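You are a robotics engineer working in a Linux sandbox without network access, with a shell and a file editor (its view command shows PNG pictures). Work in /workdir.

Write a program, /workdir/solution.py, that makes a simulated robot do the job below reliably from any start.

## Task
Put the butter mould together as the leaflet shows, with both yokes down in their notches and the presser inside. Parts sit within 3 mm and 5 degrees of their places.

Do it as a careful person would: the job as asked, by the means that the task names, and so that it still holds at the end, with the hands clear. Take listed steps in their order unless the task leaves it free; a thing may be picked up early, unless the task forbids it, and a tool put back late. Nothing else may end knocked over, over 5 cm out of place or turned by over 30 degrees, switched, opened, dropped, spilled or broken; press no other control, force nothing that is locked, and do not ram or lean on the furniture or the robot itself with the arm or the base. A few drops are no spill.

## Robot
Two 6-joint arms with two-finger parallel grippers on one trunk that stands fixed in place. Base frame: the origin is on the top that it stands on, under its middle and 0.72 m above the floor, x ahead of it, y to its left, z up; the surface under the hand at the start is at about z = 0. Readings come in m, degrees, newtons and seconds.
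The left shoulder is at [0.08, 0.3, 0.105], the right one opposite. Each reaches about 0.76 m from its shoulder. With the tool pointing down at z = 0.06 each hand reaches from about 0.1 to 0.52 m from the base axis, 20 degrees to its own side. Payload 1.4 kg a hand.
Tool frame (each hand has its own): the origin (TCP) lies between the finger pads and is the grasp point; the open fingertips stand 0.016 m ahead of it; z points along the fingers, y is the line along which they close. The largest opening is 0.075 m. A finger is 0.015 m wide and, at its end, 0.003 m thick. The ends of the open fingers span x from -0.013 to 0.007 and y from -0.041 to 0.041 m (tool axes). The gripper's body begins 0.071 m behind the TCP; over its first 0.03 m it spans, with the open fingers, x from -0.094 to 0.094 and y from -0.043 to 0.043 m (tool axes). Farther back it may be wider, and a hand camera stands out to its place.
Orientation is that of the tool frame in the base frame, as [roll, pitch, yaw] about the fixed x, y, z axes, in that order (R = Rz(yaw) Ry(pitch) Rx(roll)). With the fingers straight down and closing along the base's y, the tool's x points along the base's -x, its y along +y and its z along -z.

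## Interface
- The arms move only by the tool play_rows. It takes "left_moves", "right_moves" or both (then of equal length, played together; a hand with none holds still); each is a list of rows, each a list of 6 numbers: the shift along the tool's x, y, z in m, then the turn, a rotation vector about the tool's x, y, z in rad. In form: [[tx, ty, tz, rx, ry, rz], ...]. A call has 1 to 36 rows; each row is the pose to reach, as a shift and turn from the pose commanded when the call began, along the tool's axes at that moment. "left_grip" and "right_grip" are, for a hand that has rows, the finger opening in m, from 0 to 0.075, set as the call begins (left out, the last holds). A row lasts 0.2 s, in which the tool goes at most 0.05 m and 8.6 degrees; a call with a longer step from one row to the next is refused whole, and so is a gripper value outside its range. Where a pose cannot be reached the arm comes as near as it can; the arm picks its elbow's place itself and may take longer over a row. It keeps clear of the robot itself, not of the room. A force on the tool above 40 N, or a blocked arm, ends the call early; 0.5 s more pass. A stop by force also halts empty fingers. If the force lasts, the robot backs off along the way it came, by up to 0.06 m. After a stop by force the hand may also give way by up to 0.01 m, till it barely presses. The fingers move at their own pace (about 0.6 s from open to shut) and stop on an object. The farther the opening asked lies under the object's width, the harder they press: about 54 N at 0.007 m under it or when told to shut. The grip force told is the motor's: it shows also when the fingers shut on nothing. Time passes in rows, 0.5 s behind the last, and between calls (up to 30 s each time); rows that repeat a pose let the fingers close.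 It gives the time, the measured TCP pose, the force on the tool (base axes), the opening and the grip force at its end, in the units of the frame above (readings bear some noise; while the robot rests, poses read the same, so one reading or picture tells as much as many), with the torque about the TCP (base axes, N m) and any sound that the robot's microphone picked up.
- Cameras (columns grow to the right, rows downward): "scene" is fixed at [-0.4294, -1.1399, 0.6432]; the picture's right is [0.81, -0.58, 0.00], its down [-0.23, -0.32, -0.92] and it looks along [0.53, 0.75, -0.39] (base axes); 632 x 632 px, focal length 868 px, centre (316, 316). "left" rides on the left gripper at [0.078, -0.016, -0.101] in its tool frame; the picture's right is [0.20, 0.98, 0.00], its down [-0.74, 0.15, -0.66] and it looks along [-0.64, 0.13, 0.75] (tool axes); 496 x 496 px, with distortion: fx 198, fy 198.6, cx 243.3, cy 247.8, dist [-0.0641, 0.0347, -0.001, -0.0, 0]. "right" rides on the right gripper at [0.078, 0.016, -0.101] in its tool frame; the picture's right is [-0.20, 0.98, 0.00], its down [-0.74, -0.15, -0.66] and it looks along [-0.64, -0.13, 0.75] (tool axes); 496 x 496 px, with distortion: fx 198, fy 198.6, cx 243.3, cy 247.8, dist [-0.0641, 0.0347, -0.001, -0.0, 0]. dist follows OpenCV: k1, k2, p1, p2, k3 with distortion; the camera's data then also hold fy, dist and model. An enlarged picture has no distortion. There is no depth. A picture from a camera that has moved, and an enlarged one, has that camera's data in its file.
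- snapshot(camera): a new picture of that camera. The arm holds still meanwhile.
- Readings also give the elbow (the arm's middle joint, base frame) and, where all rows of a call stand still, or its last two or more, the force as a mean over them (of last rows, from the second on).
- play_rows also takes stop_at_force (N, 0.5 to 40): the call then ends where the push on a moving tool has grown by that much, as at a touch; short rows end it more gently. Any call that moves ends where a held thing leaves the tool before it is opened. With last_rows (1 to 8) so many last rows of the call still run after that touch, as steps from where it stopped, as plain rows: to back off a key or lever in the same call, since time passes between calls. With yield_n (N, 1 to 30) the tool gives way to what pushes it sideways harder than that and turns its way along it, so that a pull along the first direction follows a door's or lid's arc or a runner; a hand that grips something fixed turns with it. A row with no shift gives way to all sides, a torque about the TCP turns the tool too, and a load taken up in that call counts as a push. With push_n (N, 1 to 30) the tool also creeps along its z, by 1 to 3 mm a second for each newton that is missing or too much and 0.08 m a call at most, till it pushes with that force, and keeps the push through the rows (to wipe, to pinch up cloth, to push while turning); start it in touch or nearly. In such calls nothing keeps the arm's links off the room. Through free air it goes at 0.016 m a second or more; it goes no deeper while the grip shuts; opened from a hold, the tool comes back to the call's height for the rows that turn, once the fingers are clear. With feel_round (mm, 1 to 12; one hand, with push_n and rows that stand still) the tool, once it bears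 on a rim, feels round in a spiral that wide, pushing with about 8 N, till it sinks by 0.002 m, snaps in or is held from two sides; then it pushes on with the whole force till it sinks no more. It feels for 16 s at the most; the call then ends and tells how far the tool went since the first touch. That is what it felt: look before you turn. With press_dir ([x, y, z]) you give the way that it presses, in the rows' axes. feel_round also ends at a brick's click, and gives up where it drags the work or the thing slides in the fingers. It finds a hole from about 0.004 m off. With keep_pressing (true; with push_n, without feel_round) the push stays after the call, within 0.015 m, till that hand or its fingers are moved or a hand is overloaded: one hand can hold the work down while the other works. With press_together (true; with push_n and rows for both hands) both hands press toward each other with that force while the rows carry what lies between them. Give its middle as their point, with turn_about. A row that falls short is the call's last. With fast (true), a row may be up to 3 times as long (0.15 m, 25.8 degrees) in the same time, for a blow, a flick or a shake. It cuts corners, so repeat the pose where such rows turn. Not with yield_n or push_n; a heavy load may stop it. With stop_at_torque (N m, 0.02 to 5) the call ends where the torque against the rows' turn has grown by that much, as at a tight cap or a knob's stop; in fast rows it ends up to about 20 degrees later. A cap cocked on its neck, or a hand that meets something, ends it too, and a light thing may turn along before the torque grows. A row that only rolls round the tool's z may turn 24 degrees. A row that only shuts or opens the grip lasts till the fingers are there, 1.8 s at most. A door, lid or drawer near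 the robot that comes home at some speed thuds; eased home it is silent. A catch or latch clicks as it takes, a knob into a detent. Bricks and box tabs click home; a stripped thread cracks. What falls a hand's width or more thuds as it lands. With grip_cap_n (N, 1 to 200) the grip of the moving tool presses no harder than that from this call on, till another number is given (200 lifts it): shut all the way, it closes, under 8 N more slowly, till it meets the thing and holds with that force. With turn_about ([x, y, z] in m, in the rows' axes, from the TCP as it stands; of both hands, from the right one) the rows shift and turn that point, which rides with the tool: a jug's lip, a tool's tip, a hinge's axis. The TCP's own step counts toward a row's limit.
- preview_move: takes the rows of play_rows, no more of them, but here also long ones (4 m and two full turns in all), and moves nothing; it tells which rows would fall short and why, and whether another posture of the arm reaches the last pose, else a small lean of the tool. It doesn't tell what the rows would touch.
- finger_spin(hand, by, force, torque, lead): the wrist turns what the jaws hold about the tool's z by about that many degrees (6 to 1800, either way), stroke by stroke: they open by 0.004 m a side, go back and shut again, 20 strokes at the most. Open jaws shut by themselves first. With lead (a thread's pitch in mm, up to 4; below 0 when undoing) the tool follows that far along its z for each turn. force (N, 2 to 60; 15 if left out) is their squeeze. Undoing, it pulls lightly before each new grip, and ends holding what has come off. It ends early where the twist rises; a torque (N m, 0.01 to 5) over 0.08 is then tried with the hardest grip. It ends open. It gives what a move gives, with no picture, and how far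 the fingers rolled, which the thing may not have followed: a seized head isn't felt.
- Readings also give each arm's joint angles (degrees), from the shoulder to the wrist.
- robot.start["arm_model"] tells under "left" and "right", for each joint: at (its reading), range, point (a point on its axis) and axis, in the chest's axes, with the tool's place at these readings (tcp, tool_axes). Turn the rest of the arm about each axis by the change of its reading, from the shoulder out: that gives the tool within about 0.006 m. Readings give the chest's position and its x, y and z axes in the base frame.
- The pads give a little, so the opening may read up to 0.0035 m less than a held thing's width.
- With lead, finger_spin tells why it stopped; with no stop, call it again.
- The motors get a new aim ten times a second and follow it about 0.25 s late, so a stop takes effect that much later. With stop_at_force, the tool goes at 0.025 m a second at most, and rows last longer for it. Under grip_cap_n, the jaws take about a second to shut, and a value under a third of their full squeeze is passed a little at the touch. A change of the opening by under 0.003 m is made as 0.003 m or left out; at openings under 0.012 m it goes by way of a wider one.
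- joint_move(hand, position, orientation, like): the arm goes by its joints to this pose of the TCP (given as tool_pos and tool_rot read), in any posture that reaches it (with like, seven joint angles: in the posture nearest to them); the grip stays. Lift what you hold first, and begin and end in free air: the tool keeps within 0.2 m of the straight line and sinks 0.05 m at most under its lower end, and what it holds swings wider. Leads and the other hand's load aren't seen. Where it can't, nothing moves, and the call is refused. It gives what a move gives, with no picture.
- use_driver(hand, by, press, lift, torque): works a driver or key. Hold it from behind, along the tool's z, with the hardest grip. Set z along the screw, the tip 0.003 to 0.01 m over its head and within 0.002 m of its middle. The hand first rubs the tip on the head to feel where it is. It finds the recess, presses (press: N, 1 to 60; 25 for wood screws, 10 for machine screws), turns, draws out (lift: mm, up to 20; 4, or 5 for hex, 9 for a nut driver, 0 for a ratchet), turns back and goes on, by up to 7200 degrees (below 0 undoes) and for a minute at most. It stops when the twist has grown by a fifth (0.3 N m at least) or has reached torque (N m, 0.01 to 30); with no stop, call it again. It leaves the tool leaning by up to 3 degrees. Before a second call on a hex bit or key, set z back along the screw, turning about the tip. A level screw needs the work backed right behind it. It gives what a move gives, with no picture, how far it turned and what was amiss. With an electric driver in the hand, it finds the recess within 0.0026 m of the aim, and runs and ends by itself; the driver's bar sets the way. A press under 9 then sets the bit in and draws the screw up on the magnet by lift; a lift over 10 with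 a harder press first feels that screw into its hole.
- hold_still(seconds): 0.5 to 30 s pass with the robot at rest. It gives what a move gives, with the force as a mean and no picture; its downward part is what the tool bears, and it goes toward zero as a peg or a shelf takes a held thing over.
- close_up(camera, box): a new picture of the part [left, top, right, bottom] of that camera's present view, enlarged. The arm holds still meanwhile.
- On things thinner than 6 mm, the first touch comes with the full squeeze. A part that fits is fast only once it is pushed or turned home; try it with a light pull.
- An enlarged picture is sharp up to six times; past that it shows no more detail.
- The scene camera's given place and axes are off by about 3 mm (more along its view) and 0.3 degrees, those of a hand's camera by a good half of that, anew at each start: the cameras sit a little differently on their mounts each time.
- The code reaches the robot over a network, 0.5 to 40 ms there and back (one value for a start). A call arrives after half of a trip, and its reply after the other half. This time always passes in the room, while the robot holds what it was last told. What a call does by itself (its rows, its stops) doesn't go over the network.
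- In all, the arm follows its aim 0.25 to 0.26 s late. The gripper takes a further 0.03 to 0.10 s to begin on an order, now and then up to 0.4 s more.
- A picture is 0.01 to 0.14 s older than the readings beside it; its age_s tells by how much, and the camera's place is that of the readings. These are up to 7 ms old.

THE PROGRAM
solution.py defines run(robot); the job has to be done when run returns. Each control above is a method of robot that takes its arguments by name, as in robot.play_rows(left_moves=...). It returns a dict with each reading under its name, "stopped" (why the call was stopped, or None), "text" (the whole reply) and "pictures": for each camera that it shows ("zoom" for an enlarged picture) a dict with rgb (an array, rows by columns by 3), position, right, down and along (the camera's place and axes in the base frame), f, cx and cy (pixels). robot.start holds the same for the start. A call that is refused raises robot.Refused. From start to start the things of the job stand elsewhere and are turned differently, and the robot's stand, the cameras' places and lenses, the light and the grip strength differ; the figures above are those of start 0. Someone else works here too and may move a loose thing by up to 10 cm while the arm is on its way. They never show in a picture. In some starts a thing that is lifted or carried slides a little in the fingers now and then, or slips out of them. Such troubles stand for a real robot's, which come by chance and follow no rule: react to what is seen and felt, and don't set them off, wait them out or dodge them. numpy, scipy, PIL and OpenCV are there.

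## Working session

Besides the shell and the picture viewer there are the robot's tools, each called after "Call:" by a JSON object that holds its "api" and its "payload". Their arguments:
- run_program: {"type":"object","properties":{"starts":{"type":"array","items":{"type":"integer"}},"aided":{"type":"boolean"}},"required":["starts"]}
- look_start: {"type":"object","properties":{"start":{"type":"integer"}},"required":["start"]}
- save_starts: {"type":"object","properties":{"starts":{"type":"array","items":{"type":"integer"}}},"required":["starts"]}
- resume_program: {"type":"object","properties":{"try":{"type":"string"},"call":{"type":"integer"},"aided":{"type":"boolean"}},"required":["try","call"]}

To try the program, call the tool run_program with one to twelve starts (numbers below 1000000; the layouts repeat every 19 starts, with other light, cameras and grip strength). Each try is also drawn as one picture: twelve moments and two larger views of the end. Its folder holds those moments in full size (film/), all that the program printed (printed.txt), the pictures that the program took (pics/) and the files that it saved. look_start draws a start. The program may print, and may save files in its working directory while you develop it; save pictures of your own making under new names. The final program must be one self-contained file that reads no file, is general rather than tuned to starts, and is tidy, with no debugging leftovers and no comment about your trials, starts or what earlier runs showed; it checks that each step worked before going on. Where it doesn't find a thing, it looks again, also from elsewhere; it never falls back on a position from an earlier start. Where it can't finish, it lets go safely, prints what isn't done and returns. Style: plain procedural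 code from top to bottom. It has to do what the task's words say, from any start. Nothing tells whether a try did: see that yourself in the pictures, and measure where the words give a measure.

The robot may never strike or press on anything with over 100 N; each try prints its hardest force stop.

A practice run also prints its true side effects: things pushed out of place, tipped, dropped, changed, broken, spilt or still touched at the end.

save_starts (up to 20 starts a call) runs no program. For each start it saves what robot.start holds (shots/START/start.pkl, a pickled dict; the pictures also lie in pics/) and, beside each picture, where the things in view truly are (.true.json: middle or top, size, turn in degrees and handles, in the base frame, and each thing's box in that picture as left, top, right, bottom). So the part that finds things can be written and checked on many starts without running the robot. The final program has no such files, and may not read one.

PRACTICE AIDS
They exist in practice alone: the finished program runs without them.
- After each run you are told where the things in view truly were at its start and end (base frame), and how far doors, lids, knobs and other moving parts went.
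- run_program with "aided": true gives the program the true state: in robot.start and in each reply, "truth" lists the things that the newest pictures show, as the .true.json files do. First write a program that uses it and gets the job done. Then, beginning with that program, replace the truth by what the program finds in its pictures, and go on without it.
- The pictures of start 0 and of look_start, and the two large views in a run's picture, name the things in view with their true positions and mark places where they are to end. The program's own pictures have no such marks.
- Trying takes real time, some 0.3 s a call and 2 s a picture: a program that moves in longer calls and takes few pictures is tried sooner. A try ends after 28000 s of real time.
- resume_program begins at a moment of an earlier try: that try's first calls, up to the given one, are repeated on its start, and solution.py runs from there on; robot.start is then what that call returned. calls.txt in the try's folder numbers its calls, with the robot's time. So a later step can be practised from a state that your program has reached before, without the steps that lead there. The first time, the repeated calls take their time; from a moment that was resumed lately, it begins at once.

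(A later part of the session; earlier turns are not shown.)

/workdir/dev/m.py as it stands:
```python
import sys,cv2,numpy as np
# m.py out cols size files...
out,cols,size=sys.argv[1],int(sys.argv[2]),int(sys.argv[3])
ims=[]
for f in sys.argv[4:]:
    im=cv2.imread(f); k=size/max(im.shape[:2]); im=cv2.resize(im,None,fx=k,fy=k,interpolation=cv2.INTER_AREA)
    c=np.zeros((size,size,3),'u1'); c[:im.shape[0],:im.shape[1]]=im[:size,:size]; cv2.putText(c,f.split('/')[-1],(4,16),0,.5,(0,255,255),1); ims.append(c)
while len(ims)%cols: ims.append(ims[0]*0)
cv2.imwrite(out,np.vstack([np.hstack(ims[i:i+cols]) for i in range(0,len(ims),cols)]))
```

View /tmp/m.png

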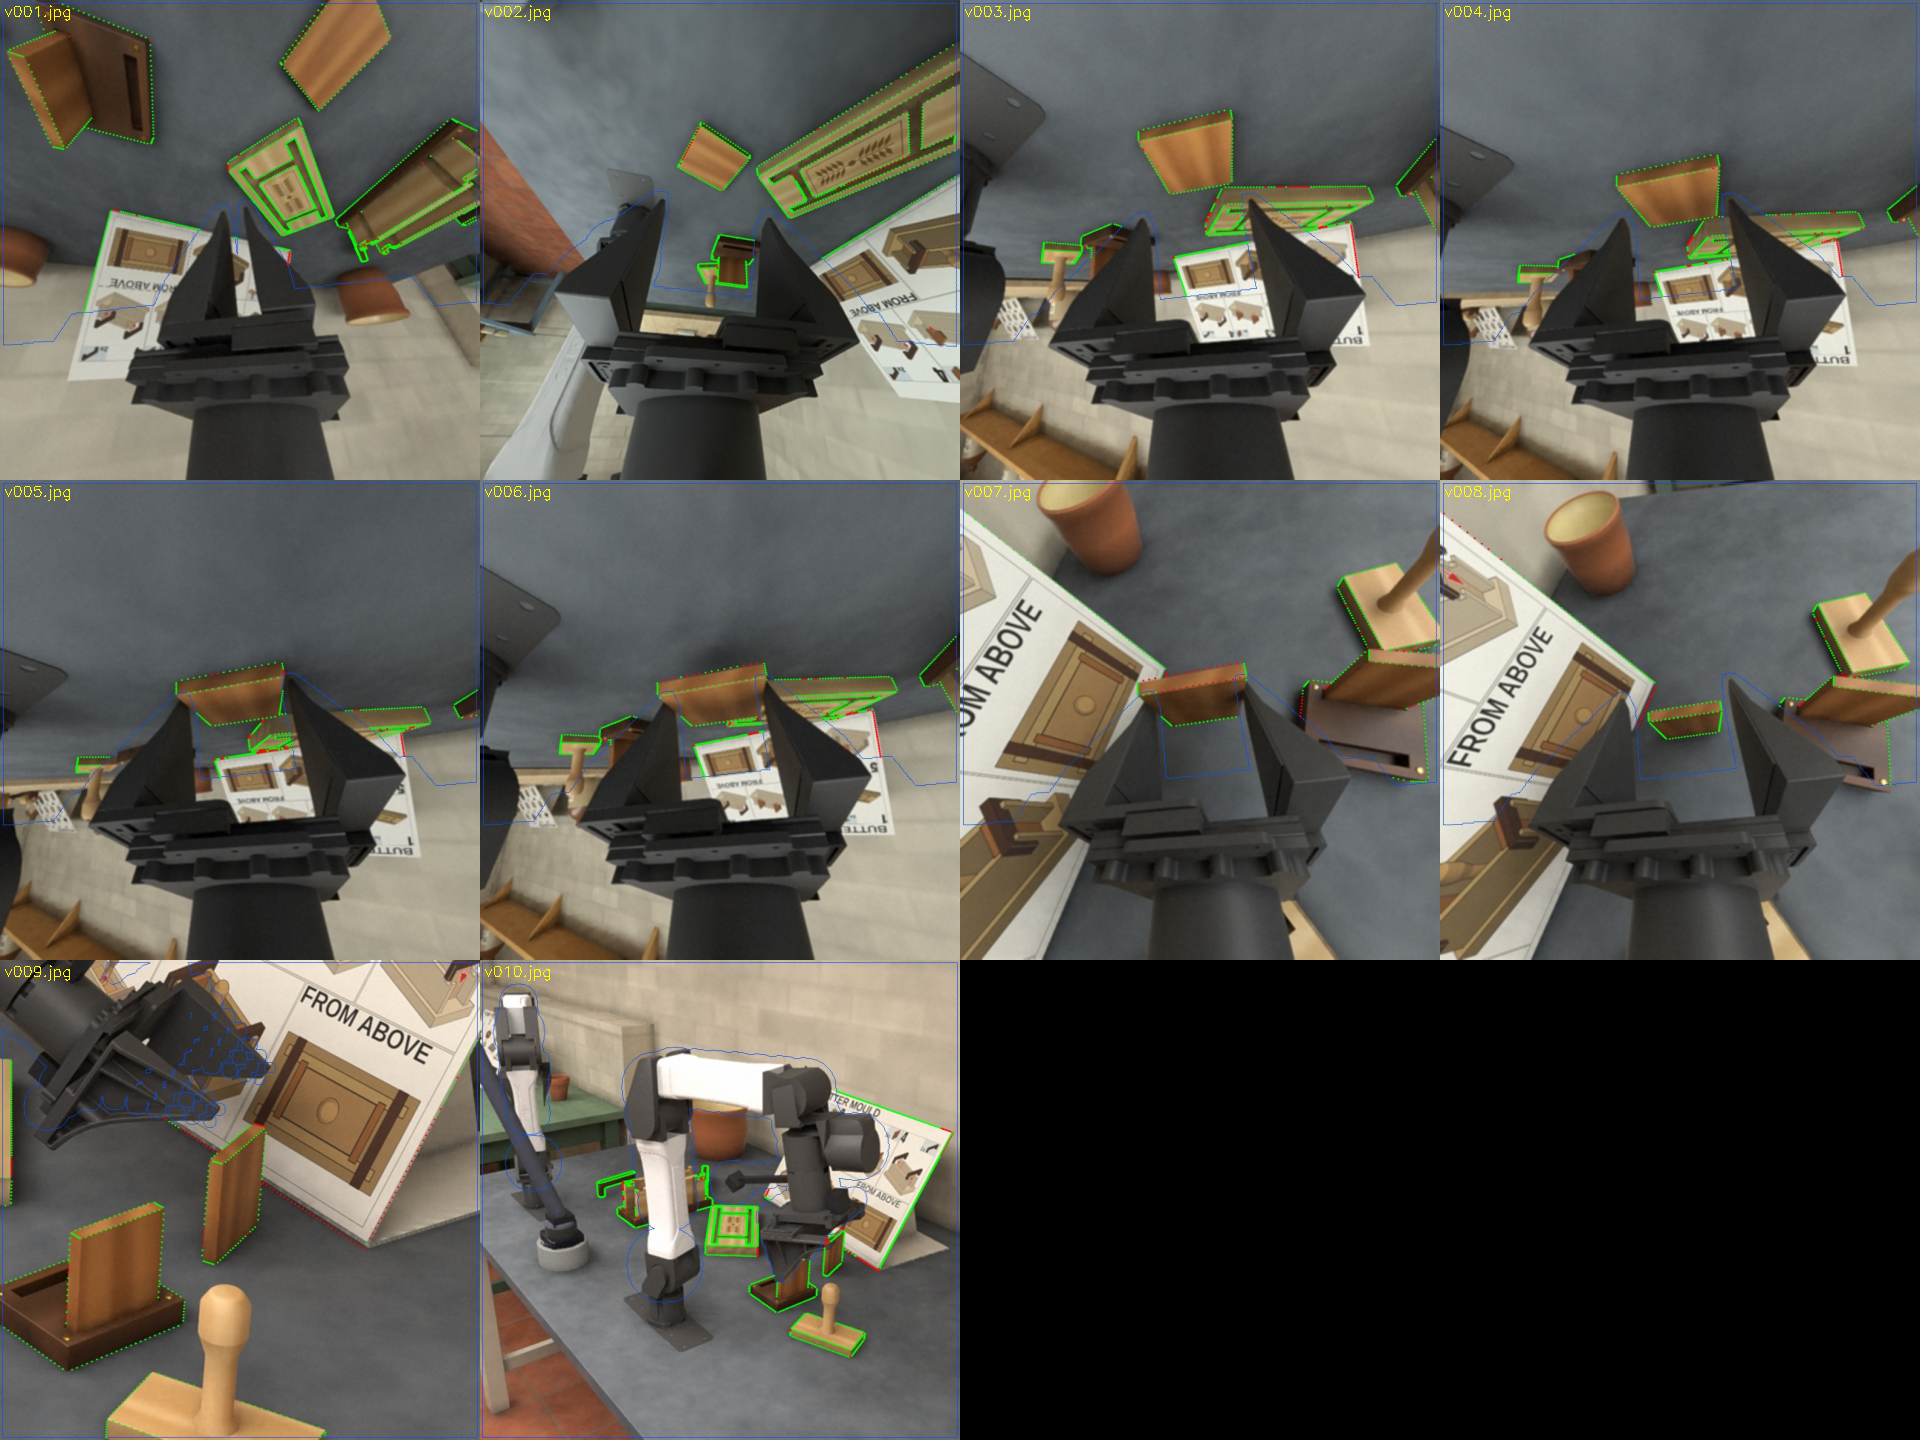

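Call:
{"api": "resume_program", "payload": {"try": "023_start6", "call": 37, "aided": true}}

```text
start 6: the program ran to its end; ended at 205 s after 60 calls; force stops 0; side effects: none; picture: runs/025_start6/film.png
truly, at the start (base frame, m): carved mould base middle [0.396, -0.184, 0.011], turned -129.0 degrees; mould side middle [0.345, 0.068, 0.046], turned 0.0 degrees; mould end middle [0.325, -0.384, 0.046], turned -90.0 degrees; mould yoke middle [0.47, 0.238, 0.019], turned 111.0 degrees; mould side middle [0.345, 0.012, 0.046], turned 0.0 degrees; mould end middle [0.325, -0.436, 0.046], turned -90.0 degrees; mould yoke middle [0.346, 0.124, 0.019], turned 95.0 degrees; butter presser middle [0.349, -0.586, 0.05], turned 72.0 degrees; leaflet middle [0.648, -0.266, 0.133], turned -85.0 degrees; cream crock middle [0.685, 0.3, 0.075], turned -90.0 degrees
truly, at the end (base frame, m): carved mould base middle [0.396, -0.184, 0.011], turned -129.0 degrees; mould side middle [0.345, 0.068, 0.046], turned 0.0 degrees; mould end middle [0.325, -0.384, 0.046], turned -90.0 degrees; mould yoke middle [0.47, 0.238, 0.019], turned 111.0 degrees; mould side middle [0.225, -0.104, 0.038], turned -159.0 degrees; mould end middle [0.325, -0.436, 0.046], turned -90.0 degrees; mould yoke middle [0.346, 0.124, 0.019], turned 95.0 degrees; butter presser middle [0.349, -0.586, 0.05], turned 72.0 degrees
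[0] (np.float64(0.0037804828802109215), '/workdir/runs/023_start6/drop037.pkl')
[25]   !! play_rows stopped in row 7 (right hand): the held thing left the tool; the commanded pose is now the measured one []
[26] Setback side 2 has left the fingers
[58] UPRIGHT
[60] mould side [0.345, 0.068, 0.046] 0
[60] mould side [0.225, -0.104, 0.038] 0
```

```bash
cd /workdir; cut -c1-200 runs/025_start6/log.txt; python3 dev/m.py /tmp/m.png 5 400 runs/025_start6/v0*.jpg
```

```text
>>> [0] (np.float64(0.0037804828802109215), '/workdir/runs/023_start6/drop037.pkl')
   sought side 2 near [318.  -93.1   8.9] 3.6s
  look 1 c2 right base:362/0.95 LOST ['side 2']  ERR end1[ -8 -12   0] side1[ 37 160  29] side1-tilt72/1 end2[ -8 -12  -1] presser[-10 -13   0]
   SHIFTED end 1  [ 5.5 11.7 -0.  -0.2 -0.   0.2]
   SHIFTED end 2  [ 5.2 12.3 -0.   0.4  0.   0.1]
   SHIFTED presser  [13.4 -1.8  0.  -0.  -0.   0.2]
   sought side 2 near [310.3 -95.3  18.2] 5.6s
  look 2 c4 scene base:631/0.99 LOST ['side 2']  ERR side1[ 36 160  29] side1-tilt72/0
   FOUND side 2 [311.4 -93.3  17.7] up [0.1 9.6 2.9] 4.6s
  look 3 c6 right base:442/0.93  
  look 4 c8 right base:497/0.94  
TAKE side 2 right call 8 [-88.8  14.1  84.6] [ 0.  -0.8 -0.6]
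  look 5 c10 right base:302/0.94  
  look 6 c13 right base:205/0.95  
  look 7 c18 right base:166/0.93  
>>> [25]   !! play_rows stopped in row 7 (right hand): the held thing left the tool; the commanded pose is now the measured one []
>>> [26] Setback side 2 has left the fingers
   FOUND side 2 [316.8 -90.5   6. ] up [ 0. 10.  0.] 5.3s
  look 8 c30 right base:483/0.84  
  look 9 c32 right base:511/0.96  
TAKE side 2 right call 32 [-88.8  12.9  86.1] [ 0.  -0.8 -0.6]
  look 10 c34 right base:179/1.00  
  look 11 c38 right base:183/1.00  
  look 12 c41 right base:166/0.99  
  look 13 c45 right base:181/1.00 side2:184/0.92   ERR side2[ 2  1 -1]
STAND side 2 call 47
   SHIFTED side 2 held [ 0.2 -5.  -1.9 -3.2  0.2 -0. ]
  look 14 c50 right base:58/0.69 side2:220/0.97   ERR side2[ 0 -2 -3]
  look 15 c57 right base:67/0.81  
  look 16 c58 scene base:110/1.00  
>>> [58] UPRIGHT
  look 17 c60 scene base:631/0.99  
>>> [60] mould side [0.345, 0.068, 0.046] 0
>>> [60] mould side [0.225, -0.104, 0.038] 0
```

View /tmp/m.png

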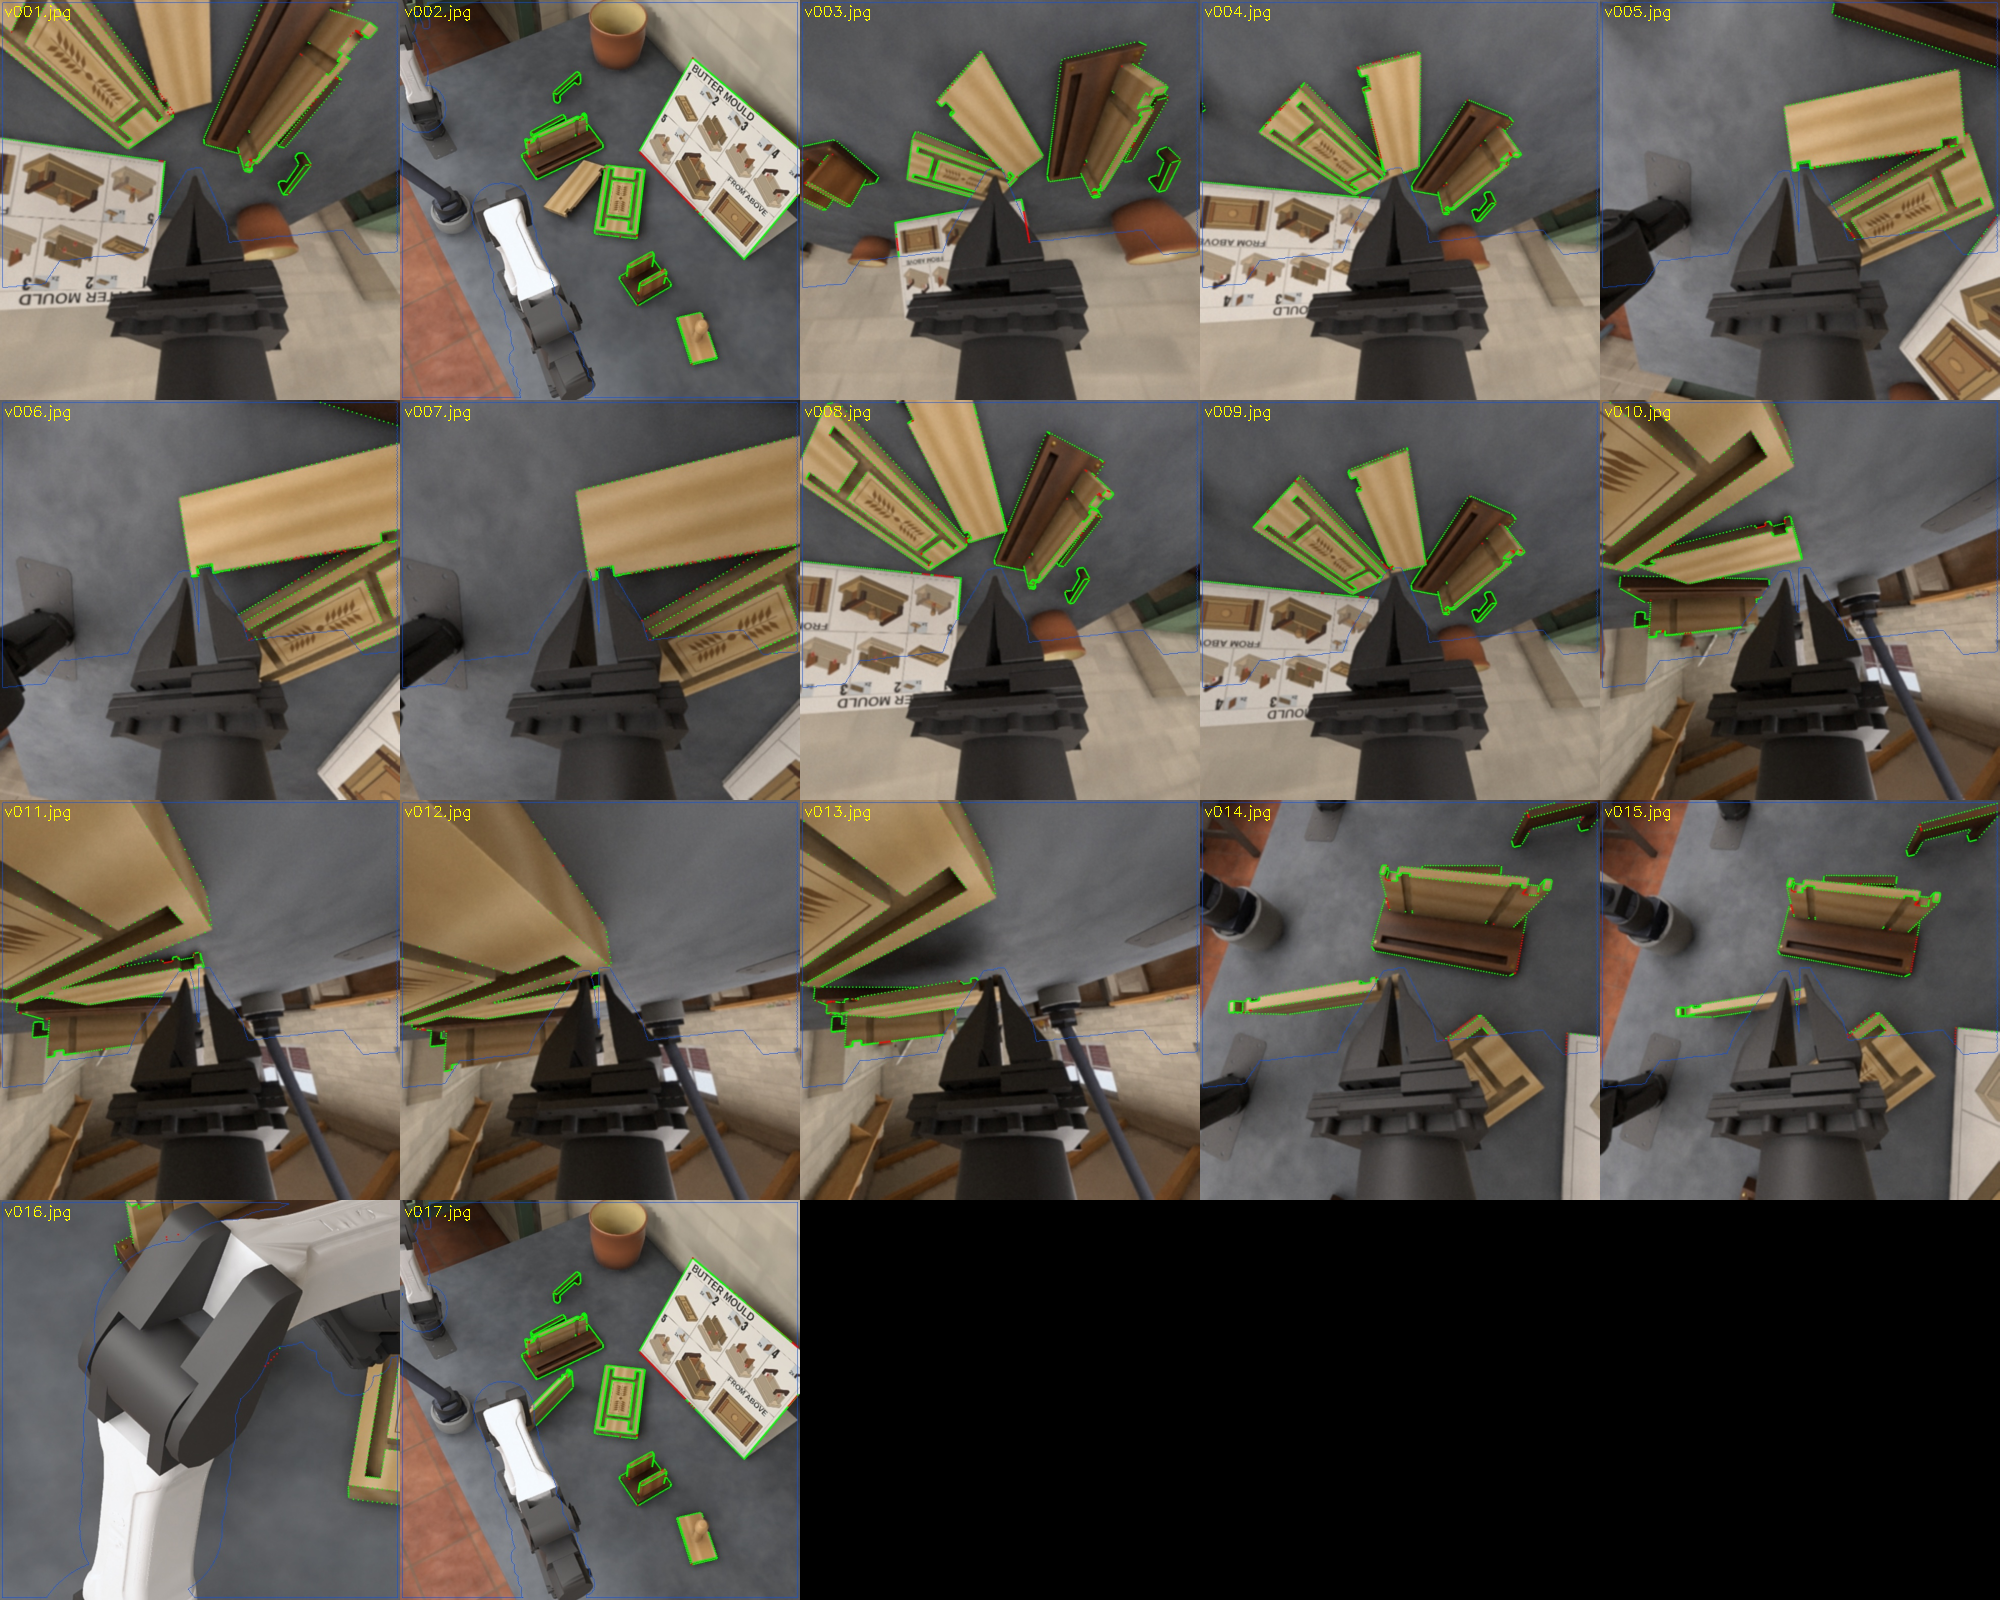

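```bash
cd /workdir; ls; ls src dev; wc -l src/*.py; cat dev/build.sh; ls runs | tail -40
```

```text
__pycache__
dev
pics
runs
shots
solution.py
src
start0
dev:
R.pkl
__pycache__
a.png
arm_err.py
b.png
build.sh
counter
crop.py
debug.py
dim_base.png
dim_end.png
dim_pres.png
dim_side.png
dim_yoke.png
dims.py
ed.py
err.pkl
f0.png
f1.png
f10.png
f11.png
f12.png
f13.png
f14.png
f15.png
f16.png
f17.png
f18.png
f2.png
f3.png
f4.png
f5.png
f6.png
f7.png
f8.png
f9.png
kin0.py
l0.png
l13.png
l2.png
l7.png
lg.sh
lib.py
m.py
m0.png
m1.png
m2.png
mont.py
overlay.py
reach.py
rect.py
src_v1
src_v2
src_v3
src_v4
t1.py
t2.py
t_err.py
t_face.py
t_find.py
t_leaf.py
t_lock.py
t_lock2.py
t_lock3.py
t_own.py
t_plan.py
t_res.py
t_route.py
t_slack.py
t_slide.py
t_tumble.py
t_tumble2.py
tones.py
tumble.py
vis0.py
x_deep.py
x_dropdata.py
x_dropstop.py
x_endtest.py
x_recover.py
x_survey.py

src:
a_geom.py
b_vision.py
c_motion.py
d_plan.py
e_job.py
f_steps.py
  292 src/a_geom.py
  678 src/b_vision.py
  184 src/c_motion.py
  342 src/d_plan.py
   97 src/e_job.py
  356 src/f_steps.py
 1949 total
#!/bin/sh
# usage: build.sh [extra files]  -> solution.py
cd /workdir; cat src/*.py "$@" > solution.py; python3 -m py_compile solution.py && wc -l solution.py
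019_start13
019_start14
019_start15
019_start16
019_start17
019_start18
019_start19
019_start20
020_start21
020_start22
020_start23
020_start24
020_start25
020_start26
020_start27
020_start28
020_start29
020_start30
020_start31
020_start32
021_start22
021_start24
021_start25
022_start22
022_start24
022_start25
023_start0
023_start1
023_start10
023_start11
023_start2
023_start3
023_start4
023_start5
023_start6
023_start7
023_start8
023_start9
024_start0
025_start6
```

```bash
cd /workdir; cat src/a_geom.py src/c_motion.py
```

```text
"""Put the butter mould together: two sides, two ends, two yokes, the presser.

The parts are known shapes. Their edges are matched to the pictures, which
tells both where they are and how far the arms are from what they read. Each
part is then led into its place along a path on which the fit guides it.

Lengths are in metres and angles in radians, except that at() and the tables
of shapes and paths are in millimetres, and turn() and these tables in degrees.
"""
import copy
import itertools

import cv2
import numpy as np
from numpy.linalg import inv, norm
from scipy.ndimage import distance_transform_edt, gaussian_filter1d, maximum_filter1d
from scipy.spatial.transform import Rotation

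MM = 1e-3
DEG = np.pi / 180
HANDS = ("left", "right")


class Setback(Exception):
    """A step did not work. The job goes on from how things then stand."""


# ---------------------------------------------------------------- geometry

def at(x=0, y=0, z=0):
    pose = np.eye(4)
    pose[:3, 3] = x * MM, y * MM, z * MM
    return pose


def spin(axis, angle):
    """Poses turned about axis 0, 1 or 2, one for each angle."""
    angle = np.asarray(angle, float)
    pose = np.tile(np.eye(4), angle.shape + (1, 1))
    a, b = (axis + 1) % 3, (axis + 2) % 3
    pose[..., a, a] = pose[..., b, b] = np.cos(angle)
    pose[..., b, a] = np.sin(angle)
    pose[..., a, b] = -np.sin(angle)
    return pose


def turn(x=0, y=0, z=0):
    return spin(2, z * DEG) @ spin(1, y * DEG) @ spin(0, x * DEG)


def pose_of(twist):
    """Poses for shifts and rotation vectors."""
    pose = np.tile(np.eye(4), twist.shape[:-1] + (1, 1))
    pose[..., :3, :3] = Rotation.from_rotvec(twist[..., 3:]).as_matrix()
    pose[..., :3, 3] = twist[..., :3]
    return pose


def levelled(pose, z):
    """A pose stood upright at this height."""
    return at(*pose[:2, 3] / MM, z / MM) @ spin(2, np.arctan2(pose[1, 0], pose[0, 0]))


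def twist_of(pose):
    return np.concatenate([pose[..., :3, 3], Rotation.from_matrix(pose[..., :3, :3]).as_rotvec()], -1)


def moved(pose, points):
    return points @ np.swapaxes(pose[..., :3, :3], -1, -2) + pose[..., None, :3, 3]


def corners(box):
    return np.array(list(itertools.product(*box)))


def lattice(box, step):
    """Points on the faces of a box, no farther apart than step."""
    axes = [np.linspace(lo, hi, int(np.ceil((hi - lo) / step)) + 1) for lo, hi in box]
    points = corners(axes)
    return points[np.isclose(points[:, :, None], np.asarray(box)).any((1, 2))]


# -------------------------------------------------------------- kinematics

JOINT_LOW = np.array([-115, -45, 20, -87, -75, -117]) * DEG
JOINT_HIGH = np.array([115, 105, 155, 87, 75, 117]) * DEG


def arm_frames(arm, q):
    """Frames of the upper arm, the forearm, the wrist and the tool at joint angles q."""
    shoulder = arm["foot"] @ spin(2, q[..., 0]) @ at(20) @ spin(1, q[..., 1])
    forearm = shoulder @ at(z=264) @ spin(1, q[..., 2])
    wrist = forearm @ at(-60, 0, 245) @ spin(1, q[..., 3]) @ at(z=74)
    return shoulder, forearm, wrist, wrist @ spin(0, q[..., 4]) @ spin(2, q[..., 5]) @ at(44, 0, 166)


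def tool_at(arm, q):
    return arm_frames(arm, q)[3]


def joints_for(arm, tool):
    """Joint angles for tool poses, elbow up; NaN where a pose is out of reach."""
    wrist = inv(arm["foot"]) @ tool @ at(-44, 0, -166)
    x, y, z = (wrist[..., i, 3] for i in range(3))
    swing = np.arctan2(y, x)
    axes = spin(2, -swing) @ wrist
    pitch = np.arctan2(axes[..., 0, 2], axes[..., 2, 2]) % (2 * np.pi)
    out = np.hypot(x, y) - 0.020 - 0.074 * np.sin(pitch)
    up = z - 0.074 * np.cos(pitch)
    upper, fore = 0.264, np.hypot(0.245, 0.060)
    cosine = (out ** 2 + up ** 2 - upper ** 2 - fore ** 2) / (2 * upper * fore)
    bend = np.arccos(np.where(np.abs(cosine) < 1, cosine, np.nan))
    shoulder = np.arctan2(out, up) - np.arctan2(fore * np.sin(bend), upper + fore * np.cos(bend))
    elbow = bend + np.arctan2(0.060, 0.245)
    return np.stack([swing, shoulder, elbow, pitch - shoulder - elbow,
                     -np.arcsin(np.clip(axes[..., 1, 2], -1, 1)),
                     np.arctan2(axes[..., 1, 0], axes[..., 1, 1])], -1)


def jacobian(arm, q, point=np.eye(4)):
    """Twist of a frame fixed to the tool, in its own axes, for each joint's turn."""
    here = inv(tool_at(arm, q) @ point)
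    return twist_of(here @ tool_at(arm, q + 1e-5 * np.eye(6)) @ point).T / 1e-5


# ------------------------------------------------------------------ shapes
# A part's frame has its origin in the middle of its underside, x along its
# length and z up. A tone is the log brightness of a face that looks up, that
# of an upright face, and the log ratio of red to blue, all against the bench.

def span(middle, width):
    return [middle - width / 2, middle + width / 2]


def block(length, width, height):
    return [span(0, length), span(0, width), [0, height]]


def within(boxes, points):
    return ((points[..., None, :] > boxes[..., 0]) & (points[..., None, :] < boxes[..., 1])).all(-1).any(-1)


def face_samples(boxes, bounds):
    """Points scattered over the outside of some boxes, and the normal at each."""
    rng = np.random.default_rng(0)
    points = rng.uniform(bounds[:, 0] - MM, bounds[:, 1] + MM, (30000, 3))
    normals = rng.choice(np.r_[np.eye(3), -np.eye(3)], len(points))
    on_face = within(boxes, points - MM * normals) & ~within(boxes, points + MM * normals)
    return np.float32([points[on_face][:400], normals[on_face][:400]])


def make_shape(tone, solid, cut=(), extra=()):
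    """Boxes and edge samples of solid less cut; extra boxes only hide and obstruct."""
    solid, cut, extra = (np.reshape(b, (-1, 3, 2)) * MM for b in (solid, cut, extra))
    grid = [np.unique(np.concatenate([solid, cut])[:, axis]) for axis in range(3)]
    cells = np.stack(np.meshgrid(*[(g[1:] + g[:-1]) / 2 for g in grid], indexing="ij"), -1)
    full = within(solid, cells) & ~within(cut, cells)

    boxes, covered = [], ~full
    for low in np.argwhere(full):
        if not covered[tuple(low)]:
            high = low + 1
            for axis, step in enumerate(np.eye(3, dtype=int)):
                while high[axis] < full.shape[axis] and full[tuple(map(slice, low, high + step))].all():
                    high += step
            covered[tuple(map(slice, low, high))] = True
            boxes.append([[g[a], g[b]] for g, a, b in zip(grid, low, high)])

    points, along, outward, edge = [], [], [], []
    for a in range(3):
        b, c = (a + 1) % 3, (a + 2) % 3
        padded = np.pad(full, 1).transpose(a, b, c)
        for j, k in np.ndindex(len(grid[b]), len(grid[c])):
            start = 0
            for around, run in itertools.groupby(map(tuple, padded[:, j:j + 2, k:k + 2].reshape(-1, 4))):
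                stop = start + len(list(run))
                if sum(around) % 2:
                    first, last = grid[a][start - 1], grid[a][stop - 1]
                    count = max(min(7, int((last - first) / MM)), int((last - first) / (4 * MM)))
                    away = np.array([0, *(np.array(around) @ [[1, 1], [1, -1], [-1, 1], [-1, -1]])])
                    edge += [len(edge)] * count
                    for place in np.linspace(first, last, count + 2)[1:-1]:
                        points.append(np.roll([place, grid[b][j], grid[c][k]], a))
                        along.append(np.eye(3)[a])
                        outward.append(np.roll(away, a))
                start = stop
    boxes = np.concatenate([boxes, extra])
    bounds = np.stack([boxes[..., 0].min(0), boxes[..., 1].max(0)], -1)
    return {"tone": tone, "boxes": boxes, "points": np.array(points), "along": np.array(along),
            "outward": np.array(outward, float), "edge": np.array(edge), "hull": np.concatenate([solid, extra]),
            "bounds": bounds, "middle": at(*bounds.mean(1) / MM), "faces": face_samples(boxes, bounds),
            "skin": np.vstack([lattice(box, 16 * MM) for box in np.concatenate([solid, extra])])}


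BOTH = (1, -1)
SHAPES = {
    "base": make_shape((0.41, -0.10, 0.56), [block(204, 108, 22)],
                       [[span(0, 184.8), span(36 * s, 12.8), [12, 22]] for s in BOTH]
                       + [[span(60 * s, 10.8), span(0, 72), [12, 22]] for s in BOTH]),
    "side": make_shape((0.39, -0.08, 0.60), [block(184, 12, 75)],
                       [[span(60 * s, 11), [-6, -2], [0, 75]] for s in BOTH]
                       + [[span(78 * s, 15), span(0, 12), [67, 75]] for s in BOTH]),
    "end": make_shape((0.04, -0.39, 0.94), [block(66.8, 10, 75)]),
    "yoke": make_shape((-0.19, -0.70, 0.58), [block(109, 14, 38)], [block(85, 14, 22)]),
    "presser": make_shape((0.25, -0.09, 0.68), [block(108, 58, 14)],
                          extra=[block(20, 20, 70), [span(0, 26), span(0, 26), [68, 100]]]),
    "side rack": make_shape((-0.70, -0.80, 0.63), [block(212, 86, 18)]),
    "end rack": make_shape((-0.62, -0.80, 0.63), [block(95, 80, 18)]),
    "leaflet": make_shape((0.75, 0.75, 0.10), [[span(0, 420), [0, 305], [0, 2]]]),
}
THINGS = ("base", "side rack", "end rack", "leaflet", "presser",
          "side 1", "side 2", "end 1", "end 2", "yoke 1", "yoke 2")
FIXED = ("side rack", "end rack", "leaflet")
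IN_RACK = {"side rack": {"side 1": at(0, 28, 8), "side 2": at(0, -28, 8)},
           "end rack": {"end 1": at(0, 26, 8), "end 2": at(0, -26, 8)}}
LEAFLET_LEAN = turn(x=60, z=-90)
KNOB = np.array([span(0, 14), span(0, 14), [78, 94]]) * MM

# The places of the parts in the base's frame, in the leaflet's order. The
# sides' housings look inward.
SEATS = {
    "side": [turn(z=a) @ at(0, 36, 12) for a in (0, 180)],
    "end": [turn(z=a) @ at(0, 60, 12) for a in (90, 270)],
    "yoke": [turn(z=a) @ at(0, 78, 57) for a in (90, 270)],
    "presser": [at(z=22)],
}
# Turns that leave a part looking the same.
SAME = {"side": [turn()], "end": [turn(), turn(z=180)], "yoke": [turn(), turn(z=180)],
        "presser": [turn(), turn(z=180)]}
# Turns about its middle that leave a part's outline much the same.
ALIKE = {"side": [turn(z=180), turn(x=180), turn(y=180)], "end": [turn(y=90)], "yoke": [turn(x=180)], "presser": []}


def kind_of(name):
    return name.rstrip(" 12")


def shape_of(name):
    return SHAPES[kind_of(name)]


def laid(kind, rotation, point=(0, 0, 0)):
    """The pose of a part that rests on the bench turned like this, with this point of it over the origin."""
    x, y, _ = rotation[:3, :3] @ point
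    return at(-x, -y, -moved(rotation, SHAPES[kind]["skin"])[:, 2].min() / MM) @ rotation


# How a part may stand or lie on the bench, by how many new grasps it takes to get it upright.
FLAT = [turn(x=90), turn(x=-90)]
STANCES = {kind: [[laid(kind, rotation) for rotation in level] for level in [[turn()], *others]] for kind, others in
           {"side": [FLAT], "end": [FLAT], "yoke": [[turn(y=90), turn(y=-90)], [*FLAT, turn(x=180)]], "presser": []}.items()}


def squared(name, pose):
    """The nearest pose in which a part rests squarely on the bench."""
    stance = max(sum(STANCES[kind_of(name)], []), key=lambda stance: stance[2, :3] @ pose[2, :3])
    return levelled(pose @ inv(stance), 0) @ stance


def look_alikes(name, pose):
    middle = shape_of(name)["middle"]
    return [pose @ middle @ rotation @ inv(middle) for rotation in ALIKE[kind_of(name)]]


# One finger in the tool's frame, from its inner face outward.
FINGER = np.array([[x, y, z] for x, thick, z in [(7, 4, 17), (-9, 4, 17), (20, 17, -55), (22, 17, -72),
                                                 (-44, 12, -42), (-70, 17, -68)]
                   for y in (0, thick)]) * MM

# The arm as balls (x, y, z, radius) in the frames that arm_frames() gives.
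FINGER_BALLS = np.array([[x, radius, z, radius] for z, back, front, radius in
                         [(14, -7, 5, 2), (4, -13, 6, 2.6), (-6, -18, 7, 3.3), (-18, -25, 9, 4.2),
                          (-30, -32, 10, 5), (-44, -40, 12, 6), (-58, -53, 14, 7)]
                         for x in np.linspace(back, front, int((front - back) / 14) + 2)]) * MM
LINK_BALLS = [np.array(balls) * MM for balls in (
    [[0, 0, z, 45] for z in (120, 155, 190, 225, 264)],
    [[-40, 0, 0, 50]] + [[-60, 0, z, 40] for z in (35, 70, 105, 140, 175, 210, 245)],
    [[0, 0, -35, 42], [0, 0, 0, 40], [-35, 0, 0, 40], [-65, 0, 0, 40]],
    [[x, y, -78, 14] for x in np.linspace(-82, 6, 5) for y in np.linspace(-43, 43, 5)]
    + [[-44, 0, z, 34] for z in (-105, -135)] + [[0, 0, -128, 16], [25, 0, -124, 16], [52, 0, -120, 18], [85, 0, -110, 30]])]


def fingers(opening):
    return [(FINGER + [0, opening / 2, 0]) * [1, s, 1] for s in BOTH]


def arm_balls(arm, q, opening):
    """Middles, at joint angles q, and radii of the balls that cover the arm."""
    jaws = [(FINGER_BALLS + [0, opening / 2, 0, 0]) * [1, s, 1, 1] for s in BOTH]
    links = LINK_BALLS[:3] + [np.vstack(LINK_BALLS[3:] + jaws)]
    middles = [moved(frame, balls[:, :3]) for frame, balls in zip(arm_frames(arm, q), links)]
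    return np.concatenate(middles, -2), np.vstack(links)[:, 3]


# ------------------------------------------------------------------ motion
# An arm's "q" is what its joints read and its "aim" what they are told. A
# joint only moves once its aim leads it by its friction's worth.

FRICTION = np.array([0.38, 1.4, 0.85, 0.62, 0.75, 0.6]) * DEG
STIFFNESS = np.array([80, 80, 80, 10, 10, 10])


def tool_reading(reply, hand):
    return at(*np.divide(reply[hand + "_tool_pos"], MM)) @ turn(*reply[hand + "_tool_rot"])


def take_readings(arm, reply):
    arm["q"] = joints_for(arm, tool_reading(reply, arm["hand"]))
    arm["width"] = reply[arm["hand"] + "_grip_width"]


def new_arm(start, hand):
    foot = np.array(start["arm_model"][hand]["point"][0]) * [1, 1, 0] + start["chest position"]
    arm = {"hand": hand, "foot": at(*foot / MM), "load": None,
           "lag": {1: FRICTION.copy(), -1: FRICTION.copy()},
           "mount": inv(tool_reading(start, hand)) @ camera_pose(start["pictures"][hand])}
    take_readings(arm, start)
    arm["pictured"] = arm["q"]
    return arm


def anchor(state, arm):
    """Aim the arm at the pose that it has, so that its aim is known."""
    arm["aim"] = arm["q"].clip(JOINT_LOW, JOINT_HIGH)
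    tool = tool_at(arm, arm["aim"])
    angles = Rotation.from_matrix(tool[:3, :3]).as_euler("xyz", degrees=True)
    take_readings(arm, state["robot"].joint_move(hand=arm["hand"], position=tool[:3, 3].tolist(),
                                                 orientation=angles.tolist()))


def stepped(arm, path, pace):
    """A path of joint angles after its first, in steps no longer than this share of a row's limit."""
    steps = []
    for a, b in zip(path[:-1], path[1:]):
        tools = tool_at(arm, np.linspace(a, b, 9))
        twists = 8 * twist_of(inv(tools[:-1]) @ tools[1:])
        rows = max(norm(twists[:, :3], axis=1).max() / 0.047, norm(twists[:, 3:], axis=1).max() / (8 * DEG))
        steps += list(np.linspace(a, b, int(rows / pace) + 2)[1:])
    return np.array(steps)


def holds(arm):
    """Whether the fingers stand as far apart as what they took is thick."""
    return abs(arm["width"] + MM - arm["thickness"]) < 4 * MM


def held_pose(state, arm):
    """Where the part in the hand is, in the robot's frame."""
    return true_tool(state["belief"], arm, arm["q"]) @ state["belief"]["pose"][arm["load"]]


def play(state, arm, aims, opening=None):
    """Send the aim through these joint angles, a row each."""
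    hand = arm["hand"]
    aims = stepped(arm, [arm["aim"], *np.clip(aims, JOINT_LOW, JOINT_HIGH)], 1)
    grip = {} if opening is None else {hand + "_grip": float(opening)}
    for first in range(0, len(aims), 36):
        part = aims[first:first + 36]
        rows = twist_of(inv(tool_at(arm, arm["aim"])) @ tool_at(arm, part))
        reply = state["robot"].play_rows(**{hand + "_moves": rows.tolist()}, **grip)
        arm["aim"] = part[-1]
        take_readings(arm, reply)
        if reply["stopped"] or "short" in reply["text"]:
            anchor(state, arm)
        name = arm["load"]
        if name and not holds(arm):
            state["near"][name] = held_pose(state, arm)[:3, 3]
            forget(state["belief"], name)
            state["lost"].add(name)
            arm["load"] = None
            raise Setback(f"{name} has left the fingers")
        if reply["stopped"]:
            raise Setback(f"the {hand} arm was stopped: {reply['stopped']}")


def leading(arm, path):
    """The aims that take the joints along a path in spite of their friction."""
    way = (np.diff([arm["q"], *path], axis=0) / (0.04 * DEG)).clip(-1, 1)
    return path + way * np.where(way > 0, arm["lag"][1], arm["lag"][-1])


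def glide(state, arm, path, pace, opening=None):
    """Move through free air along a path of joint angles, and learn how far the joints trail their aim."""
    path = stepped(arm, [arm["q"], *path], pace)
    aims = leading(arm, path)
    play(state, arm, [*aims, aims[-1]], opening)
    stretch = path[-1] - path[max(len(path) - 4, 0)]
    for way, lag in arm["lag"].items():
        moving = (way * stretch > 1.2 * DEG) & (way * (aims[-1] - path[-1]) > 0)
        lag += 0.3 * moving * ((way * (arm["aim"] - arm["q"])).clip(0, 2.2 * FRICTION) - lag)


def settle(state, arm, tool, point, tolerance):
    """Bring the tool to a pose by small moves of the joints that are worth it.

    The tolerance holds for a frame that is fixed to the tool. Gives the error that is left there, in tolerances.
    """
    tolerance = np.array(tolerance) * ([MM] * 3 + [DEG] * 3)
    for moves_left in range(4, -1, -1):
        error = twist_of(inv(true_tool(state["belief"], arm, arm["q"]) @ point) @ tool @ point) / tolerance
        if np.abs(error).max() < 1 or not moves_left:
            break
        slope = jacobian(arm, arm["q"], point) / tolerance[:, None]
        scatter = (norm(slope, axis=0) * 0.22 * FRICTION) ** 2
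        room = JOINT_LOW - arm["q"], JOINT_HIGH - arm["q"]
        options = []
        for moving in itertools.product((0, 1), repeat=6):
            change = (np.linalg.lstsq(slope * moving, error, rcond=None)[0] * moving).clip(*room)
            options.append((norm(slope @ change - error) ** 2 + scatter @ moving, tuple(change)))
        change = np.array(min(options)[1])
        if not change.any():
            break
        aim = leading(arm, [arm["q"] + change])[0]
        play(state, arm, [*np.linspace(arm["aim"], aim, 4)[1:], aim])
    return np.abs(error).max()


def set_fingers(state, arm, opening):
    play(state, arm, [arm["aim"]] * 4, opening)


def relax(state, arm):
    """Take the strain off what the hand holds or touches."""
    play(state, arm, np.linspace(arm["aim"], arm["q"], 4)[1:])


def pressing(arm, q, point):
    """How far the joints have to be led for each newton that a point fixed to the tool presses down."""
    return -(tool_at(arm, q) @ point)[2, :3] @ jacobian(arm, q, point)[:3] / STIFFNESS


def frame_around(state, camera, spot):
    """The part of a camera's picture that shows the surroundings of a spot, or else all of it."""
    lens, arm = state["lenses"][camera], state["arms"].get(camera)
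    size = np.array(lens["rgb"].shape[1::-1])
    if spot is not None:
        pose = true_tool(state["belief"], arm, arm["q"]) @ arm["mount"] if arm else camera_pose(lens)
        x, y, depth = moved(inv(pose), spot[None])[0]
        half = min(0.16 * lens["f"] / max(depth, 0.01), size.min() / 2)
        middle = (np.array([x, y]) * lens["f"] / max(depth, 0.01) + [lens["cx"], lens["cy"]]).clip(half, size - half)
        return [int(v) for v in (*middle - half, *middle + half)]
    return [0, 0, int(size[0]), int(size[1])]


def look(state, camera, spot=None):
    """Take a picture into the belief, allowing for what may have changed since the last one."""
    belief = state["belief"]
    picture = state["robot"].close_up(camera=camera, box=frame_around(state, camera, spot))["pictures"]["zoom"]
    for hand, arm in state["arms"].items():
        kept = np.exp(-0.05 - norm(arm["q"] - arm["pictured"]) / (60 * DEG))
        belief["slack"][hand] *= kept
        fade(belief, (hand, "slack"), kept, SLACK)
        arm["pictured"] = arm["q"]
    for name, pose in belief["pose"].items():
        if belief["on"][name] in HANDS:
            widen(belief, name, spread(0.2, 0.05, 0.2, 0.05, 0.2, 0.05, inv(pose)))
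        elif name in seated(state, "side"):
            widen(belief, name, spread(0, 0, 0, 0.3, 0, 0))
        elif belief["on"][name] is None and name not in FIXED:
            widen(belief, name, lying_spread(pose, 0.3, 0.2))
    view = make_view(belief, camera, picture, state["arms"])
    update(state, view)
    # In the mould the presser's plate lies in shadow, so its knob has to show that it is there.
    if seated(state, "presser") and tone_share(state["belief"], view, "presser", KNOB) > 0.75:
        view["confirms"].add("presser")
    loose = [name for name in THINGS if state["belief"]["on"].get(name) is None]
    state["lost"] = (state["lost"] | view["denies"] & set(loose) - set(FIXED)) - view["confirms"]
    for name, pose in standing(state["belief"]).items():
        if name not in state["lost"]:
            state["near"][name] = (pose @ shape_of(name)["middle"])[:3, 3]
    for name in loose:
        search = search_tumbled if state["surveyed"] and name != "base" else search_upright
        if name in state["lost"] and camera in state["trusted"] and search(state, view, name):
            state["lost"].remove(name)
            state["near"][name] = (state["belief"]["pose"][name] @ shape_of(name)["middle"])[:3, 3]
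    return view
```

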